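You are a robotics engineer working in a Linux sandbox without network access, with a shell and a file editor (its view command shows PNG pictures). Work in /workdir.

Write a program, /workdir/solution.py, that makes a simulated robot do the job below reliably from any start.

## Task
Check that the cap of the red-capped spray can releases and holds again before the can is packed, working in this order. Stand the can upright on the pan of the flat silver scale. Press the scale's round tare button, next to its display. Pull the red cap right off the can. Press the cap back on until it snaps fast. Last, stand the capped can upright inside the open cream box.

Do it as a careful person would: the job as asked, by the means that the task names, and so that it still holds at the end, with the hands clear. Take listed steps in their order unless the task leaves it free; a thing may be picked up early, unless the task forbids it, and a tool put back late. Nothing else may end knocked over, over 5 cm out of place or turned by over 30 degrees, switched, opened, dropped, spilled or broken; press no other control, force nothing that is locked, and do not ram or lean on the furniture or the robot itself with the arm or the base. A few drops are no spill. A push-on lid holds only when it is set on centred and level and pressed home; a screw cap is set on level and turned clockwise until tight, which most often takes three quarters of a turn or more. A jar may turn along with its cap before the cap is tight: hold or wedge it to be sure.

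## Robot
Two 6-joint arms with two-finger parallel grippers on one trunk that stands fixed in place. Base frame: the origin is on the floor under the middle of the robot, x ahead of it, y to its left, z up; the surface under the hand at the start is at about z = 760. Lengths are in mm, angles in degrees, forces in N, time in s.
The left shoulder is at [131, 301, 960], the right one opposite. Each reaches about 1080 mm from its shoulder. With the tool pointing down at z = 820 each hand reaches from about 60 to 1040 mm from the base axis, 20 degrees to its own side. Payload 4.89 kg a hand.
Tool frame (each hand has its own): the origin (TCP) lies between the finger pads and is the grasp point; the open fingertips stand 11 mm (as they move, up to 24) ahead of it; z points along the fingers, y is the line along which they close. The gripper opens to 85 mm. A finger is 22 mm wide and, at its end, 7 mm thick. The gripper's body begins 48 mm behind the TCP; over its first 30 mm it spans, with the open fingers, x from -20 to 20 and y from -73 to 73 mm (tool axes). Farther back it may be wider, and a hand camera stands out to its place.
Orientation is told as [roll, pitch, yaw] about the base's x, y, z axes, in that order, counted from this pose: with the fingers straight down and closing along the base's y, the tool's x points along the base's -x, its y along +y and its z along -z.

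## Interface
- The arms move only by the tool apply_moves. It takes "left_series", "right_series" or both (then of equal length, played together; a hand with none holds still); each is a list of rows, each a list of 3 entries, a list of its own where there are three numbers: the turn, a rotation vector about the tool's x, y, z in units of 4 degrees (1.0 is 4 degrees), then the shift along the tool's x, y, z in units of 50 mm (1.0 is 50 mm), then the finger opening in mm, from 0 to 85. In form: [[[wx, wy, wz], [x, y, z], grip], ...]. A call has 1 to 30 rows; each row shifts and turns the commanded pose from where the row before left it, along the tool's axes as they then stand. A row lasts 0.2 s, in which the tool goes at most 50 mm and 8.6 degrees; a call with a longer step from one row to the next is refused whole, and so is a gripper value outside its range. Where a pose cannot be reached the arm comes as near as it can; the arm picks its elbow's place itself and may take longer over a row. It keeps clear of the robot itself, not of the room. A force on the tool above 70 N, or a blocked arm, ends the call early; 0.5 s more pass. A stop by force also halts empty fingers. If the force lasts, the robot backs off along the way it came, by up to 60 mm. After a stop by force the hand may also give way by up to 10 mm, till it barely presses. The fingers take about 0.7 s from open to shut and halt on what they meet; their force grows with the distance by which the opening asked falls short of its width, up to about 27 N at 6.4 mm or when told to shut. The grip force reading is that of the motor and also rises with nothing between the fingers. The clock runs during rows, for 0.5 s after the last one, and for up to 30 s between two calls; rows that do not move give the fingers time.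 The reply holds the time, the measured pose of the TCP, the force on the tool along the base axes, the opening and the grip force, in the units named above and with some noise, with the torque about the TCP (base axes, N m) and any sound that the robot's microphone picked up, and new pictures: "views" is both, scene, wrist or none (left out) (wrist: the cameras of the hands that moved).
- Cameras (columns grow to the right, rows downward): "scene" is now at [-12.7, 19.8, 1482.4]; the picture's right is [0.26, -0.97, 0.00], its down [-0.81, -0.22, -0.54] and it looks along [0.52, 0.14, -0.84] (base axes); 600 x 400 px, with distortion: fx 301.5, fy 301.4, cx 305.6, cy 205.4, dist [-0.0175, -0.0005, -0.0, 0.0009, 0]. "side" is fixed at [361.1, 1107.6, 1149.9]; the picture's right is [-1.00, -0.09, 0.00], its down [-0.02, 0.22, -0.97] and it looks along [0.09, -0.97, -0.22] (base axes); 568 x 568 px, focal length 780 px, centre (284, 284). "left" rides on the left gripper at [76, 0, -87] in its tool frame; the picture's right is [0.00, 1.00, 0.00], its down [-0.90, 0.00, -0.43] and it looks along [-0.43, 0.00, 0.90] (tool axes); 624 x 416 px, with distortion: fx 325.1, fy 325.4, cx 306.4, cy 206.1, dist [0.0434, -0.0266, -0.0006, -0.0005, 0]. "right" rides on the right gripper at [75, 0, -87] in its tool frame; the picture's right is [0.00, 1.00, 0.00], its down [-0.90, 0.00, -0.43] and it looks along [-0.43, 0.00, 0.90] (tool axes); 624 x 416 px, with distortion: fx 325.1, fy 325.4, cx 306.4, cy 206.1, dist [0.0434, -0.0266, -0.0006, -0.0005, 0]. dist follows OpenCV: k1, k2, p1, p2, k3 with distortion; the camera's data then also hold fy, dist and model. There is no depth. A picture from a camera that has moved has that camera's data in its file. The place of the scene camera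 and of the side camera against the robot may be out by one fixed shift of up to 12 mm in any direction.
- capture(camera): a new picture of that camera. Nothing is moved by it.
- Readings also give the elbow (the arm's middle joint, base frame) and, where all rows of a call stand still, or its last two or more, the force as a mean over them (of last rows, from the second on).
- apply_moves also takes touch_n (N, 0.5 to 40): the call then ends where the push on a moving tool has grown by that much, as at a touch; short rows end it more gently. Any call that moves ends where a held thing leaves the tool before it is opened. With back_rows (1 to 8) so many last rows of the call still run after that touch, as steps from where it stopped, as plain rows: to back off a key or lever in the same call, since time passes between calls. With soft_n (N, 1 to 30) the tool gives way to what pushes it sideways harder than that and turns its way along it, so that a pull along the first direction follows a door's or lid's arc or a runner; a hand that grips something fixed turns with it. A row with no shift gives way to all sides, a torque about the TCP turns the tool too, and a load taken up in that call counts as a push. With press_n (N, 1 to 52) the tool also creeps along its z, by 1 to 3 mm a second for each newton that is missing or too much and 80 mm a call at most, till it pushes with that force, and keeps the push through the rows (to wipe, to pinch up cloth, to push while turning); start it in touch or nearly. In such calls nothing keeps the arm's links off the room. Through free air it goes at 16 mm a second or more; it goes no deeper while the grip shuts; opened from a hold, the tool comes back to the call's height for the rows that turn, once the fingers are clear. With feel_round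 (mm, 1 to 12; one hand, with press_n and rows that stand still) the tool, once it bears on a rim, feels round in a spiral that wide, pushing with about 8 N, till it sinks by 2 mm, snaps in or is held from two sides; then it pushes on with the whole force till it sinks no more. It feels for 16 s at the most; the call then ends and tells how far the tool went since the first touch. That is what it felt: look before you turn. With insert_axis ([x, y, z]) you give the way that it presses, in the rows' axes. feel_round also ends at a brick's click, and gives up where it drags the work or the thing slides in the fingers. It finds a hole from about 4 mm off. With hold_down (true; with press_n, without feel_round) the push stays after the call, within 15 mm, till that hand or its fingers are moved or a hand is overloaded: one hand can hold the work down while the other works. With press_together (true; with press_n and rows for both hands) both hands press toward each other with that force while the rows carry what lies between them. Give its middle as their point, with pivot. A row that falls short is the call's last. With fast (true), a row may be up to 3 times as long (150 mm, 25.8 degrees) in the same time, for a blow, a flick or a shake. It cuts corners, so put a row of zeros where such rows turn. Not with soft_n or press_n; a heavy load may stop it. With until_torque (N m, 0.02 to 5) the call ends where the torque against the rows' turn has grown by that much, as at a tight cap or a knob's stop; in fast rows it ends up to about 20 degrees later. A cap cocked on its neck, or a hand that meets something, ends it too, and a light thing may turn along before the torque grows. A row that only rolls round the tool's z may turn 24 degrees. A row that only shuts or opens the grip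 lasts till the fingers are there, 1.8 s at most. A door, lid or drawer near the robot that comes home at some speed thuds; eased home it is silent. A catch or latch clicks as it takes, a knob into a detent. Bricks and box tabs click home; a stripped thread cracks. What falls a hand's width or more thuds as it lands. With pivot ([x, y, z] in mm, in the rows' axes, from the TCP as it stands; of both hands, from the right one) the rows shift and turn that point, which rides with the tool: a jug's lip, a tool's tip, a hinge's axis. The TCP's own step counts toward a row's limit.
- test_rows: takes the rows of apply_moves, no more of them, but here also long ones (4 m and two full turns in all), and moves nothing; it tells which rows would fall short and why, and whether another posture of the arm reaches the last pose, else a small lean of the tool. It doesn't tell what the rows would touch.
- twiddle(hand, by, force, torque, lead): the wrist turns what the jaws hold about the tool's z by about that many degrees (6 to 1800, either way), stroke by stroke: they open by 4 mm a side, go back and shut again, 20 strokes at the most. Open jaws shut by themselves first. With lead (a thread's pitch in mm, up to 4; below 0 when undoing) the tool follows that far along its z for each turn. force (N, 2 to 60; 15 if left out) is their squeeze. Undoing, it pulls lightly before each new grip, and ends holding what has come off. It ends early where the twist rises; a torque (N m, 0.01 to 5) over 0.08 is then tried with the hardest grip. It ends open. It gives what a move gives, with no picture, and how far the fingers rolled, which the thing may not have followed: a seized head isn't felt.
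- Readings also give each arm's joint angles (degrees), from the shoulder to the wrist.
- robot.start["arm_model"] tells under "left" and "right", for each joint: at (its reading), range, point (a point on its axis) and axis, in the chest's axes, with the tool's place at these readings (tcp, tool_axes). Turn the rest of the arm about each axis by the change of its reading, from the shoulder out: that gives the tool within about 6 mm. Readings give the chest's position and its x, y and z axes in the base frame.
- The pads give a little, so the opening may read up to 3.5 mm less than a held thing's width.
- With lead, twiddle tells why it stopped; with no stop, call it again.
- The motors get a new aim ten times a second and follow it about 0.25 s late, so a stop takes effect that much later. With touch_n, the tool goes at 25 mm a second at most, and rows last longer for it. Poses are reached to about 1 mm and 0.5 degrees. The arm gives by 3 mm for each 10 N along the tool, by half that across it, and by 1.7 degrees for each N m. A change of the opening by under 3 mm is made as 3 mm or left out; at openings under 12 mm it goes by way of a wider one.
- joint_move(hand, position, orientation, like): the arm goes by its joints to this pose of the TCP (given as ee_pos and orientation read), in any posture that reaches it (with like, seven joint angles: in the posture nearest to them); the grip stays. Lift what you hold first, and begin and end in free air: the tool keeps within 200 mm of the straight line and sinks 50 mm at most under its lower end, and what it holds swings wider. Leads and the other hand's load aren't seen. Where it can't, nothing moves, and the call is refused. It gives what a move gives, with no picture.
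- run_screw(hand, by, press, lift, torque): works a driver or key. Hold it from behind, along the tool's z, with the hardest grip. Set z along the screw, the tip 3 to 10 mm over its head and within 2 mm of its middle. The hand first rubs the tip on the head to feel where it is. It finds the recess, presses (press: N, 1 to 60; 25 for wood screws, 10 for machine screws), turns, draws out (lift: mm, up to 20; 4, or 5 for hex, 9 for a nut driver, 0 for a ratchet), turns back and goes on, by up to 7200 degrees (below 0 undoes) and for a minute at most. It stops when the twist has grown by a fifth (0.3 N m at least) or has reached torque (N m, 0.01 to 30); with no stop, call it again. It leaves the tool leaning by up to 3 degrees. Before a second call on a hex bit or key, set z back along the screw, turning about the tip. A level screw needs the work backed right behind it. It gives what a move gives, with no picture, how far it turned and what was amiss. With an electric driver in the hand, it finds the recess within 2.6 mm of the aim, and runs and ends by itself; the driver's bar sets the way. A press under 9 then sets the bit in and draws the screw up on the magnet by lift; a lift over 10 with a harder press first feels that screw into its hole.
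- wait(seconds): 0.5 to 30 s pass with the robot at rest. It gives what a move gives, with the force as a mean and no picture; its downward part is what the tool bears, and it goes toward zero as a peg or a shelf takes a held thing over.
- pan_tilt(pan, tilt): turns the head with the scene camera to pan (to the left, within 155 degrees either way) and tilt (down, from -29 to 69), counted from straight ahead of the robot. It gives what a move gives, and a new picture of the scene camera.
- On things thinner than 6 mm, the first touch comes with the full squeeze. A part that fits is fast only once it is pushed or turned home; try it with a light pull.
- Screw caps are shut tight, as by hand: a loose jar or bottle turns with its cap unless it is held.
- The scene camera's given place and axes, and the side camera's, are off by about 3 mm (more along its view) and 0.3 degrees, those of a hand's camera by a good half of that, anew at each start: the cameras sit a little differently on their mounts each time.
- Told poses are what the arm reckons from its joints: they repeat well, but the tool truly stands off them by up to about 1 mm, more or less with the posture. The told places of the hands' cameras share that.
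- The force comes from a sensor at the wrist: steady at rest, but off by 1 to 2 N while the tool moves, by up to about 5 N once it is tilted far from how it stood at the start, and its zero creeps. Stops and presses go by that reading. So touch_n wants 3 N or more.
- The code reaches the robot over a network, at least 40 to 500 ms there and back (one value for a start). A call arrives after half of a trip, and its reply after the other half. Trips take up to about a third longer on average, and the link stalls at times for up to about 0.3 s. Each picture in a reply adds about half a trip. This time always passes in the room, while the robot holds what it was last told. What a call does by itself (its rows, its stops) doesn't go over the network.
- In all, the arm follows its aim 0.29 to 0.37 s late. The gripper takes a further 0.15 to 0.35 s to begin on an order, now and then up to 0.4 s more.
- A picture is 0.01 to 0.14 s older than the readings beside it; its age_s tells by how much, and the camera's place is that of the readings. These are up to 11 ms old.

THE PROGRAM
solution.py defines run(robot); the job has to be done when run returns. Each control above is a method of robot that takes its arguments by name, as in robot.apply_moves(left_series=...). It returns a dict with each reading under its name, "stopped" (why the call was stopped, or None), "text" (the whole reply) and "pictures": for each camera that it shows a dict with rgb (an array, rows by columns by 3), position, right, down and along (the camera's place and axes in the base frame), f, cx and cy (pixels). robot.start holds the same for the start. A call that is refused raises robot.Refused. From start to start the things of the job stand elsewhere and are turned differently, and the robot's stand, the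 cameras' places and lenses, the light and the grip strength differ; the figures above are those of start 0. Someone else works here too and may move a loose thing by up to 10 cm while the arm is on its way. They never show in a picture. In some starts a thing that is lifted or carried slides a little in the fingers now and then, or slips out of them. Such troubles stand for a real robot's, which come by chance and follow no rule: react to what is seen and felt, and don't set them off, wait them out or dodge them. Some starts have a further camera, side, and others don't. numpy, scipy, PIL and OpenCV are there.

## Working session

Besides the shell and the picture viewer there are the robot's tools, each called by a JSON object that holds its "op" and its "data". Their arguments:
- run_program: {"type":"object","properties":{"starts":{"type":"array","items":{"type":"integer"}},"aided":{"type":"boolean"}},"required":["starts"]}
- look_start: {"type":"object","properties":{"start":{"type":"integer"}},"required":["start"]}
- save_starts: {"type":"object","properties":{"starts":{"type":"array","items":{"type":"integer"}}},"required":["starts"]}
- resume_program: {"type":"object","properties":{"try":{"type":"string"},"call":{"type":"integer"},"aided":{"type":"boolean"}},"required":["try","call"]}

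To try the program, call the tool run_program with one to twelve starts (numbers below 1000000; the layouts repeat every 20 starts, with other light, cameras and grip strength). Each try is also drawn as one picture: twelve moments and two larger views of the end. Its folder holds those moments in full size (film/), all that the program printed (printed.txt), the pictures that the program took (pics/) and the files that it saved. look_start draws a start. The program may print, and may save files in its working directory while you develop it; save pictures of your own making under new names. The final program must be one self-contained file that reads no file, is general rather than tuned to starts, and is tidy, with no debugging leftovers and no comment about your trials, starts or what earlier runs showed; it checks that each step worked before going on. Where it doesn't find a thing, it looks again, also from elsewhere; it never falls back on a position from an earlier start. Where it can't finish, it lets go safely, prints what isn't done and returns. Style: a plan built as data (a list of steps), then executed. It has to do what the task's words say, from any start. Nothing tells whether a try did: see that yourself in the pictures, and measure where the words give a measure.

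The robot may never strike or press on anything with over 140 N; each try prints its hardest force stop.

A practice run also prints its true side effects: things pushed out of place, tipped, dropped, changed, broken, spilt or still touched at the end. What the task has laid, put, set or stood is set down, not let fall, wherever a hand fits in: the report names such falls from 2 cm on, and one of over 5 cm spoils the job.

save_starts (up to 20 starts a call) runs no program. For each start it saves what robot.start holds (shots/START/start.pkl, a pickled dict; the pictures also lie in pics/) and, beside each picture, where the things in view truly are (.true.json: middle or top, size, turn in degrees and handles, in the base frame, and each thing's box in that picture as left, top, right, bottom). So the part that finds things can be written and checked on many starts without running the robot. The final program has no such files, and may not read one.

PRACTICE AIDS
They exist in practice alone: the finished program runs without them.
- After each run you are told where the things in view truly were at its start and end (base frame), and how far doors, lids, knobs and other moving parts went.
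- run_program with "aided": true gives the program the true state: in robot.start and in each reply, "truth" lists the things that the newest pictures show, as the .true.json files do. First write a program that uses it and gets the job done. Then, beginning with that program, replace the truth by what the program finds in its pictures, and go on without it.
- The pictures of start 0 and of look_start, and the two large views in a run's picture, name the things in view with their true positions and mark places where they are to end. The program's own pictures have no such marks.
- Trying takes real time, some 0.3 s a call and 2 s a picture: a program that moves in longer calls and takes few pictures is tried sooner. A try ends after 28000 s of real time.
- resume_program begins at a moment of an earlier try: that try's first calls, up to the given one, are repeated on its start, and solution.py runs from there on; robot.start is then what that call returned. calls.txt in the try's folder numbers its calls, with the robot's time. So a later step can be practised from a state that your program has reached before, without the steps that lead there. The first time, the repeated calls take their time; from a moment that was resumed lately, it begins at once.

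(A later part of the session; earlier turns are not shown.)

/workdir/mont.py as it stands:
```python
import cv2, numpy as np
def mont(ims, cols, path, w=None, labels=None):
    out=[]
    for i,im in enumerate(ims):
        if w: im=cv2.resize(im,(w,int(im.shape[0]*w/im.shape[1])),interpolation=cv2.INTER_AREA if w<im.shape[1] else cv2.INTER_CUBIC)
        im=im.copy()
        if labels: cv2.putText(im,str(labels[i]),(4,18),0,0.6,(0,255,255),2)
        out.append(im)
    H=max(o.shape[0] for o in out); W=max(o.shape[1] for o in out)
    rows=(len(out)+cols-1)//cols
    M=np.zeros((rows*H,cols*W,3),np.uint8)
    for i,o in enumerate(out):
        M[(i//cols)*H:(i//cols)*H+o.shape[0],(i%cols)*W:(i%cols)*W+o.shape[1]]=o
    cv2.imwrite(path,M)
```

View /workdir/v/scene0.png

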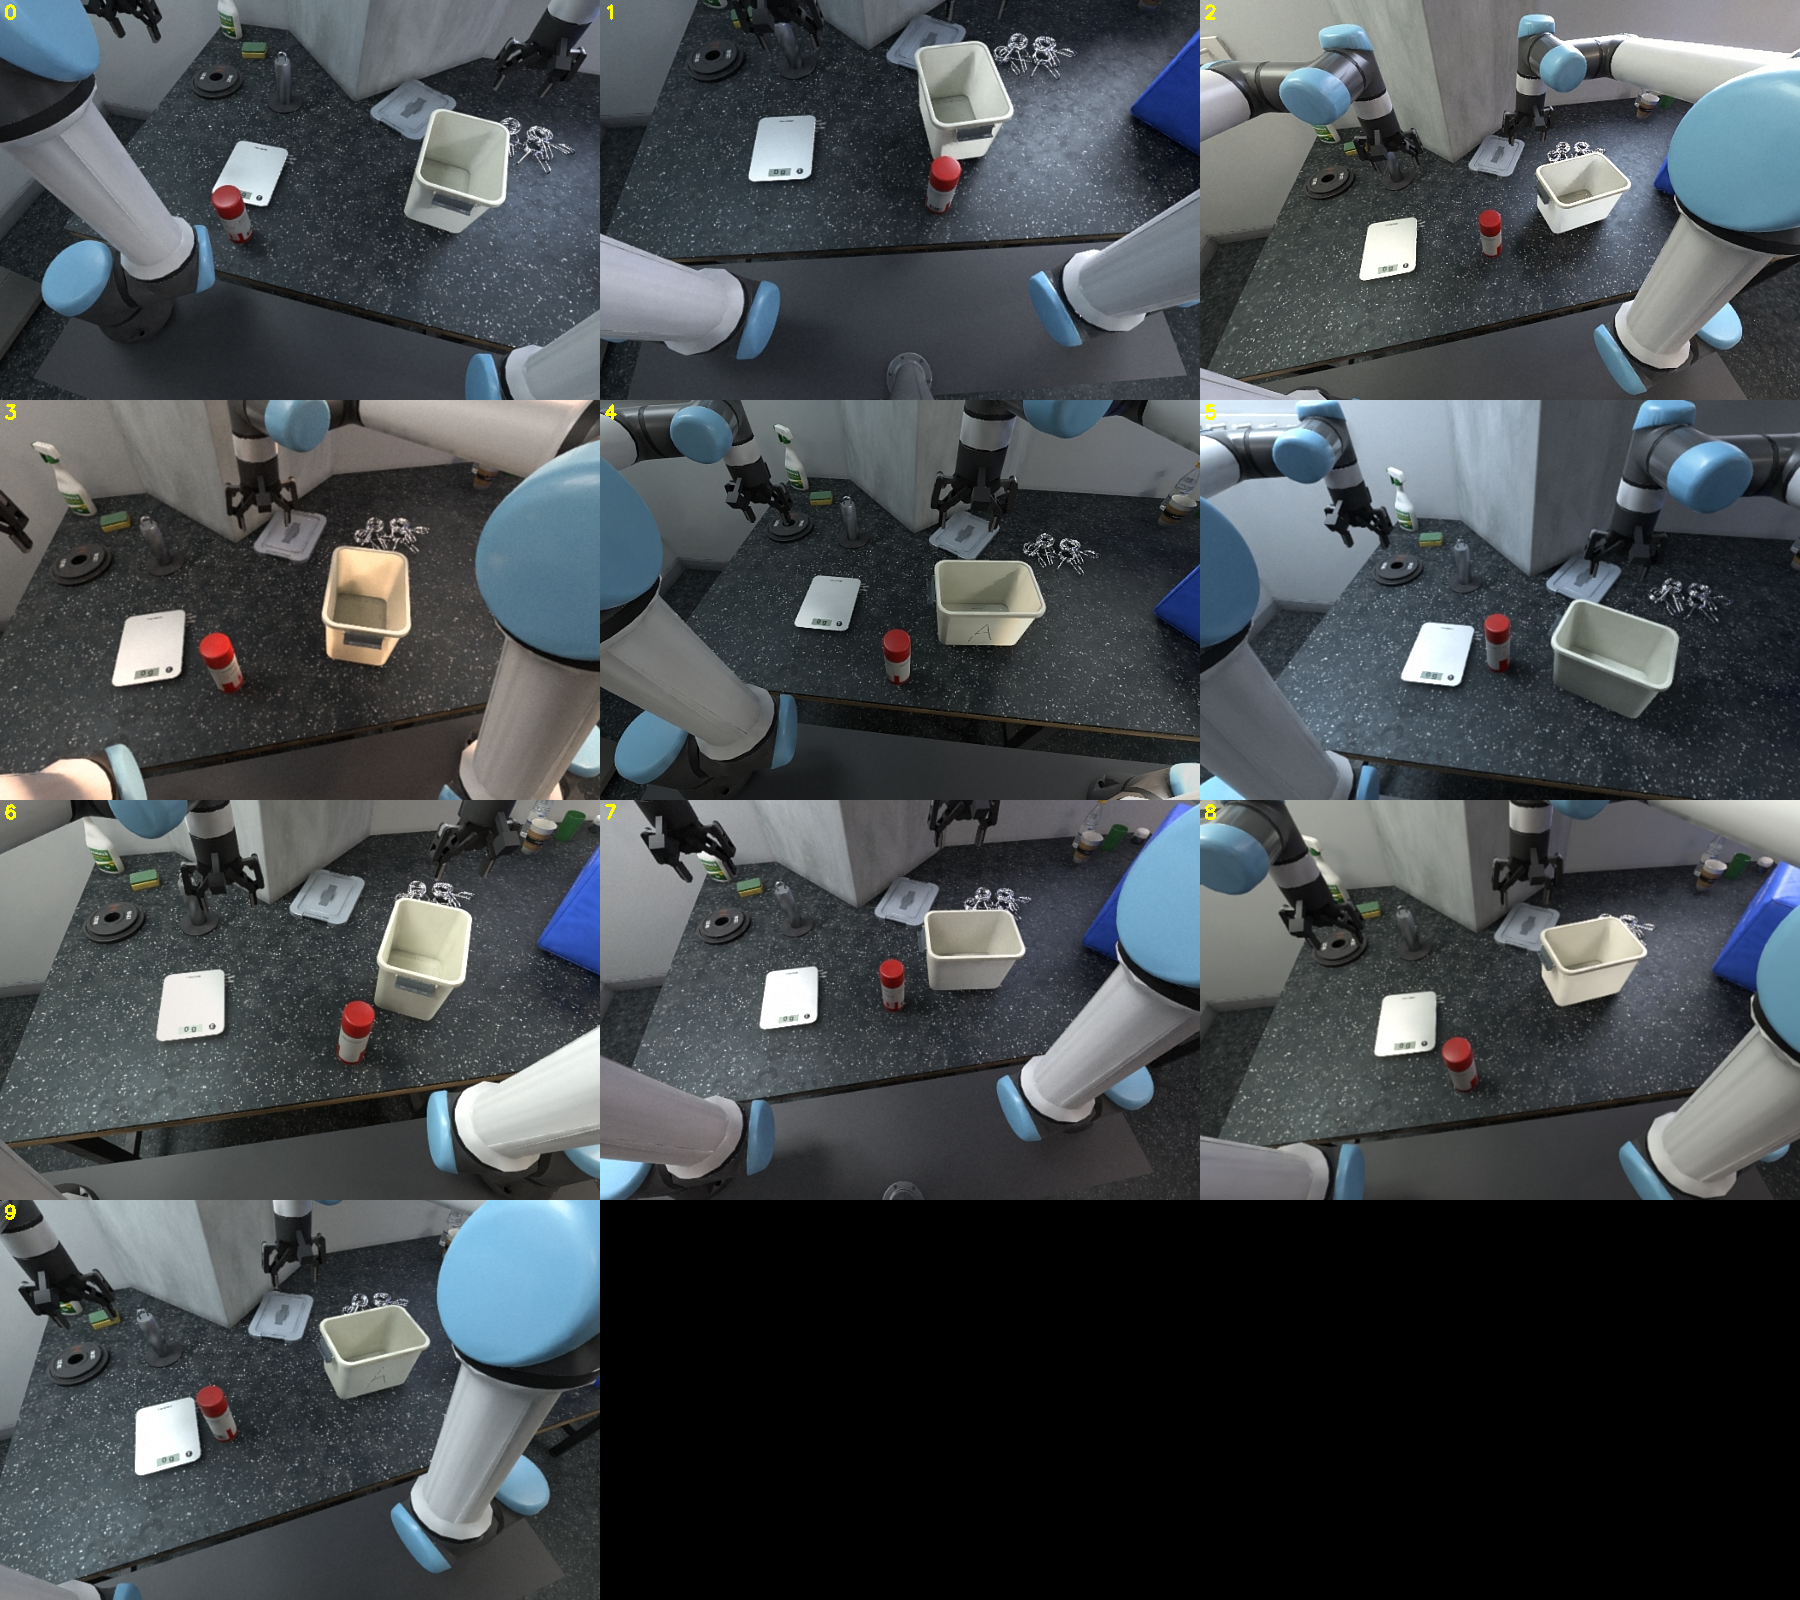

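View /workdir/v/scene1.png

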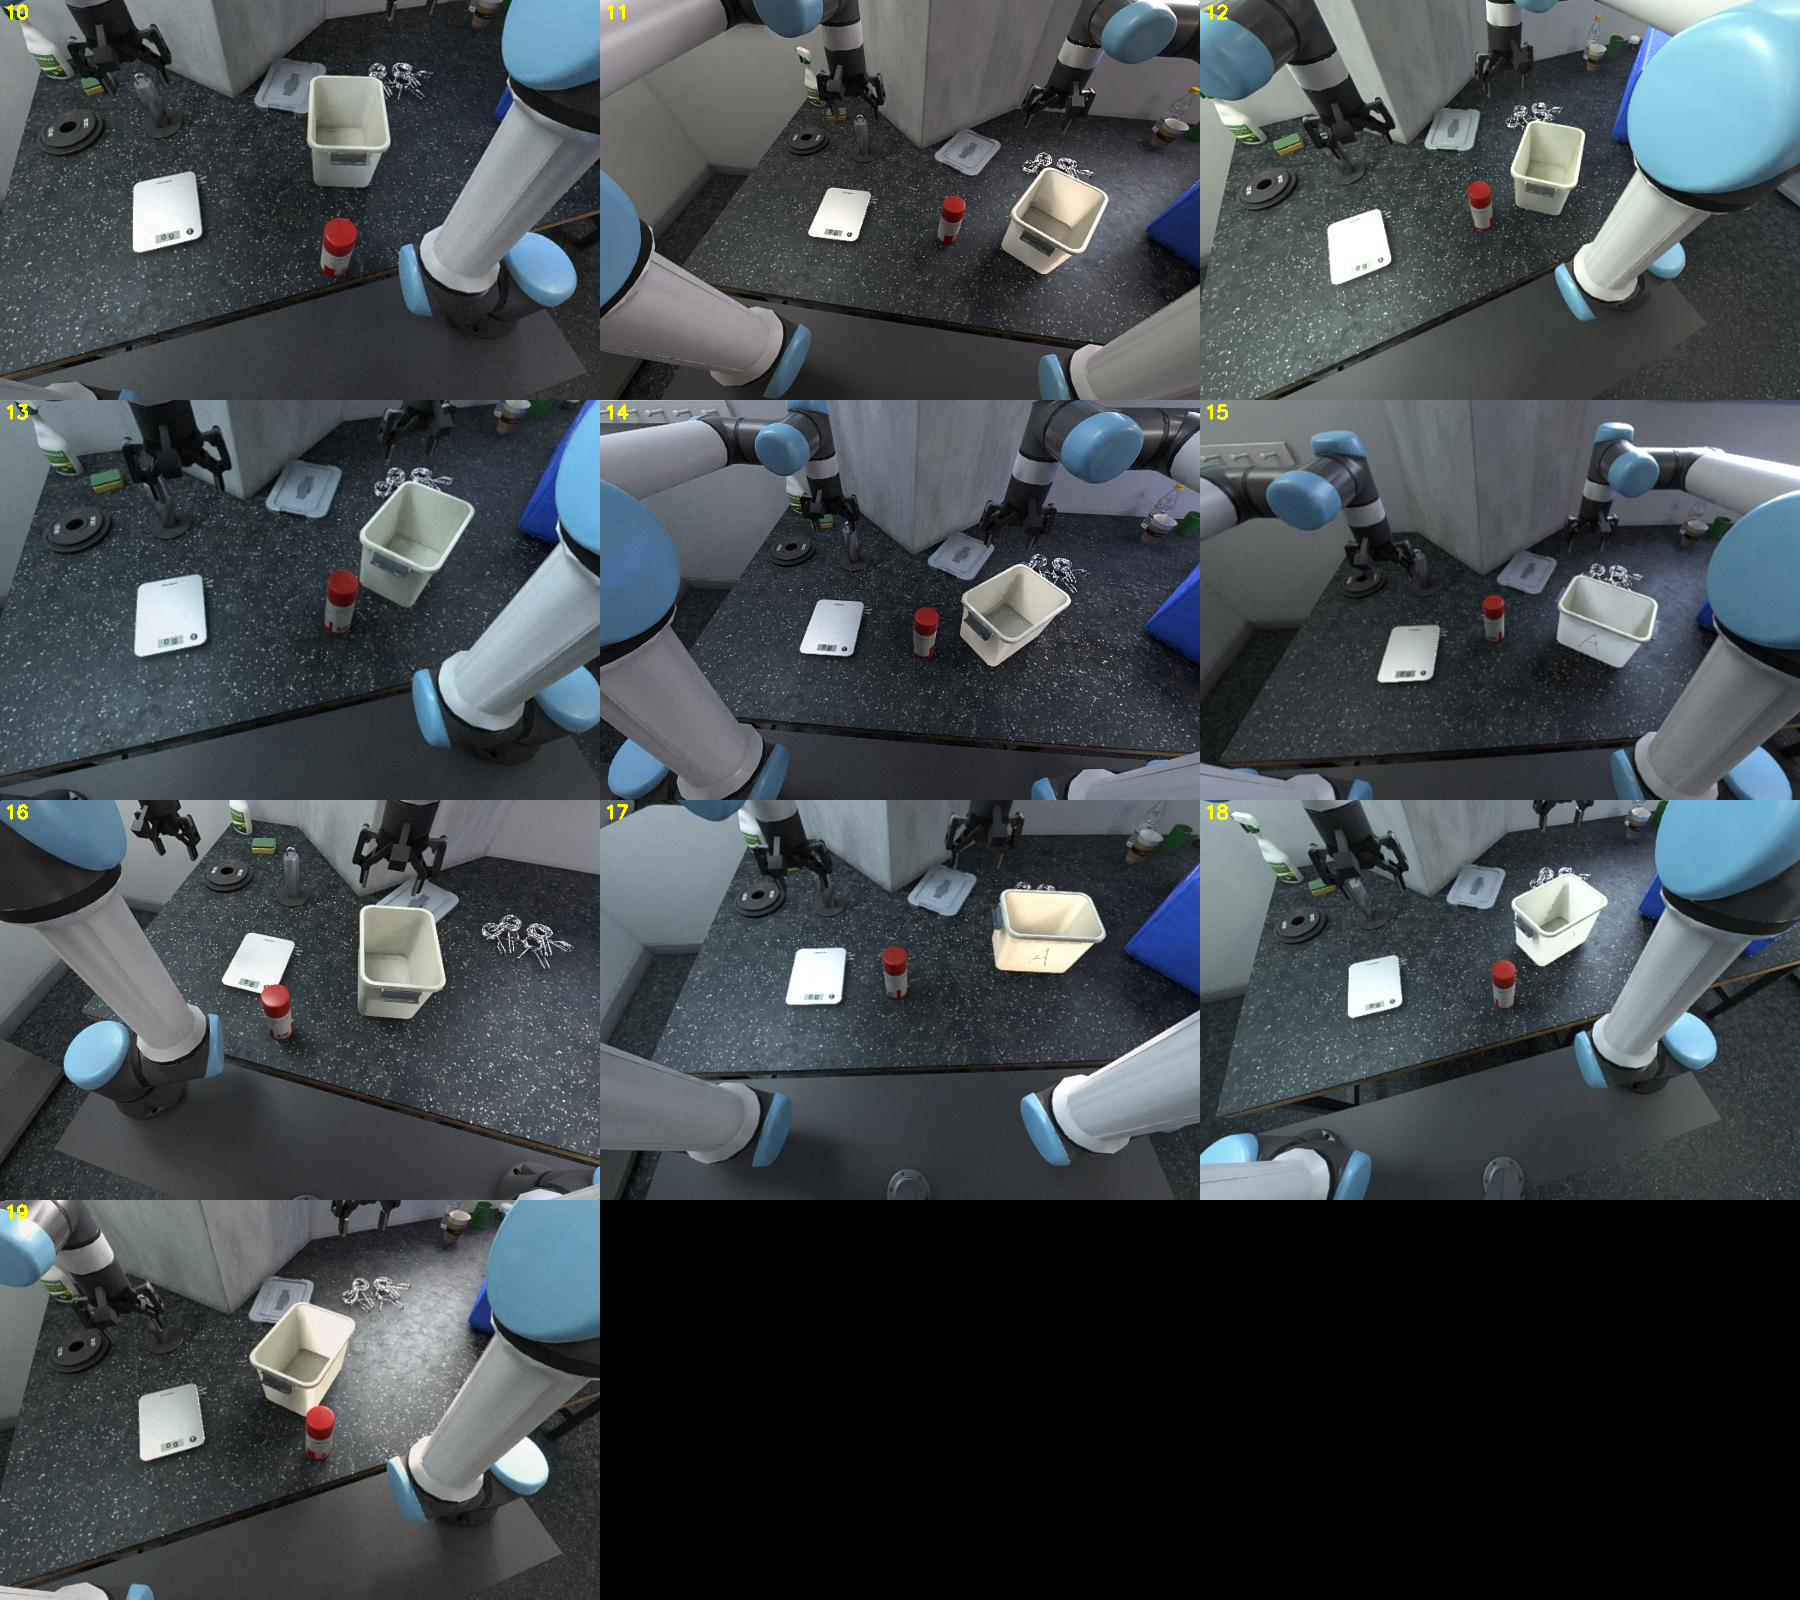

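```bash
cd /workdir; cat > truth.py <<'E'
import json,glob,pickle
def things(i):
    d={}
    for f in sorted(glob.glob(f'shots/{i}/pics/*.true.json')):
        for t in json.load(open(f))['things']:
            k=t['name']+('/top' if 'top' in t else '')
            d.setdefault(k,t)
    return d
def start(i): return pickle.load(open(f'shots/{i}/start.pkl','rb'))
E
python3 -c "
from truth import *
names={}
for i in range(20):
    d=things(i); s=start(i)
    for k in d: names[k]=names.get(k,0)+1
    c=d.get('penetrating oil can',{}); p=d.get('kitchen scale pan/top',{}); b=d.get('kitchen scale tare button',{}); x=d.get('A-marked box',{}); xt=d.get('A-marked box/top',{})
    print(i,'can',c.get('centre'),c.get('size'),c.get('tilt'),'pan',p.get('top'),p.get('size'),p.get('yaw'),'btn',b.get('centre'),'box',x.get('centre'),x.get('size'),x.get('yaw'))
    print('    ',s['left_ee_pos'],s['left_orientation'],s['right_ee_pos'],s['right_orientation'],s['chest position'],s['head pan, tilt'],list(s['pictures']),s['pictures']['scene']['position'],s['pictures']['scene']['f'],s['pictures']['left']['f'],s['pictures']['left']['rgb'].shape)
print(names)
"
```

```text
0 can [307.0, 282.0, 841.0] [66.0, 66.0, 162.0] 0 pan [518.0, 320.0, 778.0] [146.0, 140.0] -90.0 btn [414.0, 265.0, 779.0] box [571.0, -222.0, 848.0] [283.0, 196.0, 177.0] 172.0
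     [567.1, 565.4, 1113.0] [0.0, 0.1, 0.0] [652.4, -282.0, 1067.9] [0.0, 0.1, 0.0] [-0.2, -0.0, 959.9] [15.1, 57.5] ['scene', 'right', 'left', 'side'] [ -12.7   19.8 1482.4] 301.5 325.1 (416, 624, 3)
1 can [305.0, -101.0, 841.0] [66.0, 66.0, 162.0] 0 pan [518.0, 320.0, 778.0] [146.0, 140.0] -90.0 btn [414.0, 265.0, 779.0] box [552.0, -168.0, 848.0] [283.0, 196.0, 177.0] 6.0
     [524.9, 197.2, 1071.4] [0.0, 0.1, 0.0] [536.9, -160.0, 1113.2] [0.1, -0.1, 0.0] [-0.1, 0.0, 959.9] [-3.3, 65.6] ['scene', 'right', 'left', 'side'] [ -21.2   -3.7 1472.5] 293.9 325.1 (416, 624, 3)
2 can [426.0, -62.0, 841.0] [66.0, 66.0, 162.0] 0 pan [518.0, 270.0, 778.0] [146.0, 140.0] -90.0 btn [414.0, 215.0, 779.0] box [531.0, -390.0, 848.0] [283.0, 196.0, 177.0] 98.0
     [539.7, 154.5, 1073.1] [0.0, 0.0, 0.1] [596.4, -208.9, 1060.5] [0.0, 0.0, 0.0] [-0.0, -0.0, 960.0] [-12.3, 49.4] ['scene', 'right', 'left', 'side'] [  -2.6  -18.3 1493.9] 245.5 325.1 (416, 624, 3)
3 can [363.0, 116.0, 841.0] [66.0, 66.0, 162.0] 0 pan [518.0, 320.0, 778.0] [146.0, 140.0] -90.0 btn [414.0, 265.0, 779.0] box [467.0, -251.0, 848.0] [283.0, 196.0, 177.0] -21.0
     [465.0, 422.7, 1160.6] [0.0, 0.0, -0.1] [559.5, -24.8, 1080.5] [0.0, 0.1, 0.0] [0.1, -0.0, 960.0] [-10.5, 51.0] ['scene', 'right', 'left', 'side'] [  -3.8  -15.2 1491.4] 309.2 325.1 (416, 624, 3)
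4 can [330.0, 68.0, 841.0] [66.0, 66.0, 162.0] 0 pan [568.0, 320.0, 778.0] [146.0, 140.0] -90.0 btn [464.0, 265.0, 779.0] box [523.0, -148.0, 848.0] [283.0, 196.0, 177.0] -85.0
     [572.6, 424.6, 1063.8] [0.0, 0.1, 0.1] [471.0, -57.8, 1157.6] [0.0, 0.0, 0.0] [0.0, -0.1, 959.9] [5.9, 51.4] ['scene', 'right', 'left', 'side'] [  -3.3    8.6 1490.9] 283.9 325.1 (416, 624, 3)
5 can [538.0, 94.0, 841.0] [66.0, 66.0, 162.0] 0 pan [568.0, 270.0, 778.0] [146.0, 140.0] -90.0 btn [464.0, 215.0, 779.0] box [520.0, -194.0, 848.0] [283.0, 196.0, 177.0] 69.0
     [613.4, 423.2, 1095.6] [-0.1, -0.1, 0.2] [537.6, -158.0, 1114.7] [0.1, -0.1, 0.0] [0.1, -0.1, 959.8] [7.0, 43.3] ['scene', 'right', 'left', 'side'] [   4.7   11.2 1503.2] 308.3 325.1 (416, 624, 3)
6 can [350.0, -168.0, 841.0] [66.0, 66.0, 162.0] 0 pan [568.0, 220.0, 778.0] [146.0, 140.0] -90.0 btn [464.0, 165.0, 779.0] box [545.0, -383.0, 848.0] [283.0, 196.0, 177.0] -29.0
     [556.7, 65.7, 1072.5] [0.0, 0.0, 0.0] [522.1, -386.5, 1121.6] [-0.2, -0.1, 0.0] [0.1, -0.1, 960.0] [-8.3, 54.6] ['scene', 'right', 'left', 'side'] [  -7.4  -11.5 1486.4] 329.8 325.1 (416, 624, 3)
7 can [429.0, -51.0, 841.0] [66.0, 66.0, 162.0] 0 pan [518.0, 270.0, 778.0] [146.0, 140.0] -90.0 btn [414.0, 215.0, 779.0] box [523.0, -299.0, 848.0] [283.0, 196.0, 177.0] 83.0
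     [574.8, 314.7, 1147.7] [0.0, -0.1, 0.0] [583.9, -234.3, 1161.8] [0.0, 0.0, 0.0] [0.1, -0.2, 959.9] [-9.2, 58.2] ['scene', 'right', 'left', 'side'] [ -12.   -11.9 1481.5] 267.0 325.1 (416, 624, 3)
8 can [296.0, 56.0, 841.0] [66.0, 66.0, 162.0] 0 pan [518.0, 220.0, 778.0] [146.0, 140.0] -90.0 btn [414.0, 165.0, 779.0] box [596.0, -349.0, 848.0] [283.0, 196.0, 177.0] 99.0
     [519.3, 291.9, 1074.3] [0.0, 0.1, 0.0] [545.2, -130.7, 1124.5] [-0.1, 0.0, 0.0] [0.1, -0.1, 960.1] [-7.6, 52.7] ['scene', 'right', 'left', 'side'] [  -5.   -10.8 1489. ] 282.6 325.1 (416, 624, 3)
9 can [461.0, 63.0, 841.0] [66.0, 66.0, 162.0] 0 pan [518.0, 220.0, 778.0] [146.0, 140.0] -90.0 btn [414.0, 165.0, 779.0] box [545.0, -404.0, 848.0] [283.0, 196.0, 177.0] -90.0
     [608.6, 257.8, 1096.3] [0.0, 0.0, 0.0] [617.9, -200.6, 1091.2] [0.0, 0.0, 0.0] [-0.0, 0.2, 959.8] [-17.7, 54.5] ['scene', 'right', 'left', 'side'] [ -10.2  -24.3 1486.5] 292.3 325.1 (416, 624, 3)
10 can [239.0, -156.0, 841.0] [66.0, 66.0, 162.0] 0 pan [518.0, 220.0, 778.0] [146.0, 140.0] -90.0 btn [414.0, 165.0, 779.0] box [563.0, -287.0, 848.0] [283.0, 196.0, 177.0] 162.0
     [540.8, 148.8, 1114.3] [0.1, 0.1, 0.0] [616.7, -426.2, 1131.4] [0.0, -0.2, 0.0] [0.2, 0.0, 960.0] [-16.1, 57.6] ['scene', 'right', 'left', 'side'] [ -13.2  -21.  1482.3] 316.5 325.1 (416, 624, 3)
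11 can [463.0, -53.0, 841.0] [66.0, 66.0, 162.0] 0 pan [518.0, 320.0, 778.0] [146.0, 140.0] -90.0 btn [414.0, 265.0, 779.0] box [502.0, -351.0, 848.0] [283.0, 196.0, 177.0] 147.0
     [518.0, 214.2, 1156.7] [0.0, 0.0, 0.0] [601.9, -253.2, 1119.6] [0.0, 0.0, 0.0] [0.1, 0.0, 960.1] [8.6, 51.0] ['scene', 'right', 'left', 'side'] [  -3.3   12.4 1491.4] 255.8 325.1 (416, 624, 3)
12 can [417.0, -163.0, 841.0] [66.0, 66.0, 162.0] 0 pan [518.0, 220.0, 778.0] [146.0, 140.0] -90.0 btn [414.0, 165.0, 779.0] box [469.0, -421.0, 848.0] [283.0, 196.0, 177.0] -41.0
     [471.1, 53.7, 1124.2] [0.0, 0.0, 0.0] [555.9, -304.8, 1126.5] [0.0, 0.0, 0.0] [-0.1, 0.0, 960.1] [-25.0, 54.7] ['scene', 'right', 'left', 'side'] [ -14.2  -33.5 1486.2] 257.0 325.1 (416, 624, 3)
13 can [379.0, -183.0, 841.0] [66.0, 66.0, 162.0] 0 pan [518.0, 220.0, 778.0] [146.0, 140.0] -90.0 btn [414.0, 165.0, 779.0] box [512.0, -411.0, 848.0] [283.0, 196.0, 177.0] -49.0
     [469.8, 70.9, 1137.4] [0.0, 0.0, 0.1] [571.7, -371.0, 1081.5] [-0.2, -0.1, 0.0] [0.0, 0.2, 959.9] [-13.2, 56.3] ['scene', 'right', 'left', 'side'] [ -10.6  -17.7 1484.1] 333.4 325.1 (416, 624, 3)
14 can [441.0, -27.0, 841.0] [66.0, 66.0, 162.0] 0 pan [518.0, 270.0, 778.0] [146.0, 140.0] -90.0 btn [414.0, 215.0, 779.0] box [524.0, -278.0, 848.0] [283.0, 196.0, 177.0] 128.0
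     [616.3, 236.0, 1072.0] [0.0, 0.0, 0.0] [523.5, -199.6, 1121.2] [0.1, 0.0, 0.0] [0.0, -0.0, 960.0] [4.3, 50.2] ['scene', 'right', 'left', 'side'] [  -1.7    6.4 1492.7] 264.9 325.1 (416, 624, 3)
15 can [556.0, -12.0, 841.0] [66.0, 66.0, 162.0] 0 pan [518.0, 270.0, 778.0] [146.0, 140.0] -90.0 btn [414.0, 215.0, 779.0] box [524.0, -363.0, 848.0] [283.0, 196.0, 177.0] -124.0
     [506.1, 241.0, 1093.6] [0.0, 0.0, 0.0] [621.8, -285.5, 1079.8] [0.0, 0.0, 0.0] [-0.1, 0.0, 960.0] [-3.8, 45.7] ['scene', 'right', 'left', 'side'] [   2.9   -5.9 1499.4] 255.4 325.1 (416, 624, 3)
16 can [301.0, 185.0, 841.0] [66.0, 66.0, 162.0] 0 pan [518.0, 320.0, 778.0] [146.0, 140.0] -90.0 btn [414.0, 265.0, 779.0] box [534.0, -63.0, 848.0] [283.0, 196.0, 177.0] 10.0
     [571.5, 531.1, 1053.0] [0.0, 0.0, 0.0] [474.8, 0.4, 1134.3] [0.0, -0.1, -0.1] [0.1, 0.2, 959.9] [16.2, 58.8] ['scene', 'right', 'left', 'side'] [ -14.6   20.7 1480.7] 292.9 325.1 (416, 624, 3)
17 can [437.0, 18.0, 841.0] [66.0, 66.0, 162.0] 0 pan [518.0, 270.0, 778.0] [146.0, 140.0] -90.0 btn [414.0, 215.0, 779.0] box [578.0, -434.0, 848.0] [283.0, 196.0, 177.0] -95.0
     [517.9, 215.0, 1086.2] [0.0, 0.0, 0.0] [534.4, -168.9, 1122.0] [0.1, -0.1, 0.0] [0.1, -0.0, 960.0] [-1.9, 60.6] ['scene', 'right', 'left', 'side'] [ -14.1   -2.3 1478.5] 267.9 325.1 (416, 624, 3)
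18 can [374.0, -132.0, 841.0] [66.0, 66.0, 162.0] 0 pan [568.0, 270.0, 778.0] [146.0, 140.0] -90.0 btn [464.0, 215.0, 779.0] box [581.0, -376.0, 848.0] [283.0, 196.0, 177.0] -70.0
     [464.3, 97.3, 1155.7] [0.0, 0.0, 0.0] [626.2, -353.7, 1141.2] [0.0, 0.0, -0.1] [-0.2, 0.0, 960.0] [-15.8, 61.2] ['scene', 'right', 'left', 'side'] [ -17.5  -19.3 1477.7] 247.9 325.1 (416, 624, 3)
19 can [285.0, -147.0, 841.0] [66.0, 66.0, 162.0] 0 pan [518.0, 220.0, 778.0] [146.0, 140.0] -90.0 btn [414.0, 165.0, 779.0] box [521.0, -188.0, 848.0] [283.0, 196.0, 177.0] 133.0
     [531.8, 177.6, 1065.9] [-0.1, 0.1, 0.2] [589.8, -347.3, 1162.5] [0.0, -0.1, 0.0] [0.0, 0.1, 960.0] [-18.1, 56.6] ['scene', 'right', 'left', 'side'] [ -12.8  -24.  1483.6] 290.5 325.1 (416, 624, 3)
{'penetrating oil can': 20, 'kitchen scale pan/top': 20, 'kitchen scale tare button': 20, 'A-marked box/top': 19, 'A-marked box front latch': 19, 'grey latch tongue': 20, 'A-marked box': 20, 'A-marked box rear latch': 17, 'collar grip': 7, 'spring collar': 5, 'lid': 18, 'kitchen scale': 19, 'loading pin': 13, 'grey strap end': 3, 'A-marked box lid handle': 2, 'A-marked box lid': 2, '1.25 kg weight plate': 1, '2.5 kg weight plate': 1}
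```

```bash
cd /workdir; python3 -c "
from truth import *
from mont import *
al={}
for i in range(20):
    d=things(i)
    for k,v in d.items():
        if k not in al: al[k]=(i,v)
for k,v in al.items(): print(k,v)
for i in range(20):
    s=start(i); p=s['pictures']['side']; print(i,p['position'],p['along'],p['f'],p['rgb'].shape, s['pictures']['scene']['rgb'].shape, s['left_joint angles'], s['right_joint angles'])
r=[0,1,2,3,4,5,6,7,8,9,10,11]
mont([cv2.imread(f'shots/{i}/pics/000_side.png') for i in r],4,f'v/side0.png',w=480,labels=list(r))
"
```

```text
penetrating oil can (0, {'name': 'penetrating oil can', 'centre': [307.0, 282.0, 841.0], 'size': [66.0, 66.0, 162.0], 'yaw': -118.0, 'tilt': 0, 'foot_top_z': [760.0, 921.0]})
kitchen scale pan/top (0, {'name': 'kitchen scale pan', 'top': [518.0, 320.0, 778.0], 'size': [146.0, 140.0], 'yaw': -90.0})
kitchen scale tare button (0, {'name': 'kitchen scale tare button', 'centre': [414.0, 265.0, 779.0], 'handles': [[414.0, 265.0, 781.0]], 'moves': 'slides', 'axis': [0.0, 0.0, -1.0], 'now': -0.0, 'shut_open': [0.0, 2.0]})
A-marked box/top (0, {'name': 'A-marked box', 'top': [571.0, -222.0, 763.0], 'size': [217.0, 142.0], 'yaw': 172.0})
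A-marked box front latch (0, {'name': 'A-marked box front latch', 'centre': [710.0, -241.0, 911.0], 'handles': [[709.0, -241.0, 901.0]], 'moves': 'turns', 'axis': [0.13, 0.99, 0.0], 'pivot': [708.0, -241.0, 922.0], 'now': 165.0, 'shut_open': [0.0, 165.0]})
grey latch tongue (0, {'name': 'grey latch tongue', 'centre': [720.0, -242.0, 904.0], 'moves': 'turns', 'axis': [0.13, 0.99, 0.0], 'pivot': [714.0, -241.0, 902.0], 'now': 0.0, 'shut_open': [0.0, 20.0]})
A-marked box (0, {'name': 'A-marked box', 'centre': [571.0, -222.0, 848.0], 'size': [283.0, 196.0, 177.0], 'yaw': 172.0, 'tilt': 0, 'foot_top_z': [760.0, 937.0]})
A-marked box rear latch (0, {'name': 'A-marked box rear latch', 'centre': [432.0, -203.0, 911.0], 'handles': [[433.0, -203.0, 901.0]], 'moves': 'turns', 'axis': [-0.13, -0.99, 0.0], 'pivot': [434.0, -203.0, 922.0], 'now': 165.0, 'shut_open': [0.0, 165.0]})
collar grip (0, {'name': 'collar grip', 'centre': [846.0, -412.0, 802.0], 'handles': [[796.0, -364.0, 784.0]], 'moves': 'turns', 'axis': [-0.31, -0.05, 0.95], 'pivot': [855.0, -421.0, 804.0], 'now': -0.0, 'shut_open': [0.0, 40.0]})
spring collar (0, {'name': 'spring collar', 'centre': [826.0, -420.0, 791.0], 'size': [126.0, 78.0, 23.0], 'yaw': 163.0, 'tilt': 18, 'foot_top_z': [758.0, 825.0]})
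lid (1, {'name': 'lid', 'centre': [305.0, -101.0, 913.0], 'size': [66.0, 66.0, 46.0], 'yaw': 124.0, 'tilt': 0, 'foot_top_z': [890.0, 936.0]})
kitchen scale (1, {'name': 'kitchen scale', 'centre': [500.0, 320.0, 769.0], 'size': [170.0, 220.0, 18.0], 'yaw': -90.0, 'tilt': 0, 'foot_top_z': [760.0, 778.0], 'box': [337, -9, 517, 191]})
loading pin (1, {'name': 'loading pin', 'centre': [840.0, 320.0, 855.0], 'size': [128.0, 128.0, 190.0], 'yaw': -70.0, 'tilt': 0, 'foot_top_z': [760.0, 950.0], 'box': [344, 289, 433, 421]})
grey strap end (2, {'name': 'grey strap end', 'centre': [877.0, -156.0, 771.0], 'moves': 'turns', 'axis': [-0.49, -0.87, 0.0], 'pivot': [894.0, -166.0, 771.0], 'now': -0.0, 'shut_open': [0.0, 33.0]})
A-marked box lid handle (2, {'name': 'A-marked box lid handle', 'centre': [912.0, -176.0, 771.0], 'handles': [[912.0, -176.0, 771.0]], 'moves': 'slides', 'axis': [0.0, 0.0, 1.0], 'now': -0.0, 'shut_open': [0.0, 22.0]})
A-marked box lid (2, {'name': 'A-marked box lid', 'centre': [912.0, -176.0, 768.0], 'size': [278.0, 203.0, 16.0], 'yaw': -30.0, 'tilt': 0, 'foot_top_z': [760.0, 776.0], 'box': [33, 266, 192, 405]})
1.25 kg weight plate (16, {'name': '1.25 kg weight plate', 'centre': [878.0, 597.0, 785.0], 'size': [161.0, 161.0, 14.0], 'yaw': 5.0, 'tilt': 0, 'foot_top_z': [778.0, 792.0], 'box': [297, 289, 406, 375]})
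2.5 kg weight plate (16, {'name': '2.5 kg weight plate', 'centre': [880.0, 600.0, 769.0], 'size': [197.0, 197.0, 18.0], 'yaw': -65.0, 'tilt': 0, 'foot_top_z': [760.0, 778.0], 'box': [287, 272, 417, 376]})
0 [ 361.1 1107.6 1149.9] [ 0.0877 -0.9709 -0.2229] 780.3 (568, 568, 3) (400, 600, 3) [-30.7, 2.6, 0.0, 91.6, 94.2, 90.0, -30.8] [0.4, 14.5, 0.0, 84.5, 98.9, 90.0, 0.4]
1 [1057.1 -453.8 1284.9] [-0.7028  0.52   -0.4855] 595.2 (568, 568, 3) (400, 600, 3) [10.5, 1.7, 0.0, 98.8, 100.4, 90.0, 10.5] [14.3, 4.7, 0.0, 89.4, 94.3, 89.9, 14.3]
2 [ 153.5 -998.1 1140.8] [ 0.3424  0.9047 -0.2535] 617.9 (568, 568, 3) (400, 600, 3) [14.8, 6.2, 0.0, 93.7, 99.8, 90.0, 14.9] [8.1, 10.3, 0.0, 90.8, 101.2, 90.0, 8.1]
3 [ 817.9 -722.1 1276.4] [-0.5077  0.7235 -0.4677] 566.2 (568, 568, 3) (400, 600, 3) [-19.7, -14.7, 0.0, 100.1, 85.3, 90.1, -19.7] [26.2, 18.3, 0.0, 77.8, 96.0, 89.9, 26.2]
4 [1077.3 -861.5 1388. ] [-0.5279  0.7322 -0.4304] 780.3 (568, 568, 3) (400, 600, 3) [-15.7, 1.5, 0.0, 100.1, 101.5, 90.0, -15.6] [27.3, 5.3, 0.0, 82.3, 87.6, 90.0, 27.3]
5 [  71.7 -767.7 1122.9] [ 0.4725  0.8509 -0.2294] 624.8 (568, 568, 3) (400, 600, 3) [-14.4, 6.4, 0.0, 90.2, 96.6, 89.8, -14.2] [14.5, 5.0, 0.0, 89.0, 94.0, 89.9, 14.5]
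6 [ 979.1 -821.8 1229. ] [-0.5515  0.709  -0.4395] 624.0 (568, 568, 3) (400, 600, 3) [22.8, 14.6, 0.0, 83.7, 98.3, 90.0, 22.8] [-12.6, -6.5, 0.0, 99.2, 92.8, 90.1, -12.6]
7 [1103.7  407.1 1340.1] [-0.736  -0.4774 -0.48  ] 565.8 (568, 568, 3) (400, 600, 3) [-3.3, 2.1, 0.0, 87.1, 89.4, 89.9, -3.2] [5.6, 6.5, 0.0, 80.3, 86.8, 90.0, 5.6]
8 [ 876.5 -850.5 1292.5] [-0.4636  0.7448 -0.48  ] 560.0 (568, 568, 3) (400, 600, 3) [-0.7, -3.8, 0.0, 103.8, 99.9, 90.0, -0.8] [17.1, 7.7, 0.0, 84.4, 92.1, 90.1, 17.1]
9 [ 510.1  761.8 1307.4] [-0.1954 -0.8506 -0.4881] 666.1 (568, 568, 3) (400, 600, 3) [2.9, 8.9, 0.0, 87.1, 96.1, 90.0, 2.9] [8.6, 12.9, 0.0, 83.1, 96.0, 90.0, 8.6]
10 [ 797.3 -847.6 1271.6] [-0.3962  0.7964 -0.457 ] 610.9 (568, 568, 3) (400, 600, 3) [15.4, 6.1, 0.0, 87.7, 93.7, 90.1, 15.4] [-14.6, 6.4, 0.0, 84.9, 91.6, 90.0, -14.6]
11 [1093.9  611.4 1150.8] [-0.7076 -0.6586 -0.256 ] 548.0 (568, 568, 3) (400, 600, 3) [8.7, -1.1, 0.0, 89.0, 88.0, 90.0, 8.7] [3.5, 8.1, 0.0, 84.7, 92.8, 90.0, 3.5]
12 [ -17.2 1081.3 1244.3] [ 0.3364 -0.9044 -0.2626] 780.3 (568, 568, 3) (400, 600, 3) [27.6, 5.7, 0.0, 86.8, 92.5, 90.0, 27.6] [-2.2, -0.1, 0.0, 92.5, 92.4, 90.0, -2.1]
13 [  512.8 -1324.2  1490.2] [-0.1226  0.8942 -0.4305] 780.3 (568, 568, 3) (400, 600, 3) [26.0, 4.0, 0.0, 86.7, 90.6, 90.0, 26.1] [-9.5, 1.2, 0.0, 97.8, 99.1, 90.2, -9.6]
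14 [  95.  -873.6 1208.3] [ 0.4055  0.8591 -0.3122] 585.2 (568, 568, 3) (400, 600, 3) [5.1, 11.3, 0.0, 87.9, 99.2, 90.0, 5.0] [10.3, 0.5, 0.0, 92.7, 93.2, 89.9, 10.3]
15 [  77.2 -905.  1326.5] [ 0.4402  0.7893 -0.4281] 638.4 (568, 568, 3) (400, 600, 3) [5.7, -3.7, 0.0, 100.8, 97.1, 90.0, 5.7] [0.1, 10.1, 0.0, 88.3, 98.3, 90.0, 0.1]
16 [1099.4 -294.2 1267.4] [-0.7412  0.4941 -0.4543] 523.9 (568, 568, 3) (400, 600, 3) [-27.1, 3.2, 0.0, 99.9, 103.2, 90.0, -27.1] [32.3, 11.2, 0.0, 78.8, 90.2, 90.0, 32.4]
17 [ 184.1 -984.4 1350.2] [ 0.3049  0.8304 -0.4664] 605.6 (568, 568, 3) (400, 600, 3) [8.6, -0.6, 0.0, 99.0, 98.3, 90.0, 8.6] [13.4, 3.7, 0.0, 89.2, 93.1, 89.9, 13.4]
18 [  884.7 -1207.4  1496.4] [-0.3398  0.7992 -0.4959] 780.3 (568, 568, 3) (400, 600, 3) [23.6, 1.1, 0.0, 87.1, 88.2, 90.0, 23.6] [-6.9, 8.4, 0.0, 81.2, 89.6, 90.0, -6.9]
19 [1101.8  400.7 1209.6] [-0.7808 -0.5267 -0.3362] 556.4 (568, 568, 3) (400, 600, 3) [12.5, 3.8, 0.0, 97.3, 101.1, 89.8, 12.7] [-6.7, 3.5, 0.0, 83.6, 87.2, 90.0, -6.7]
```

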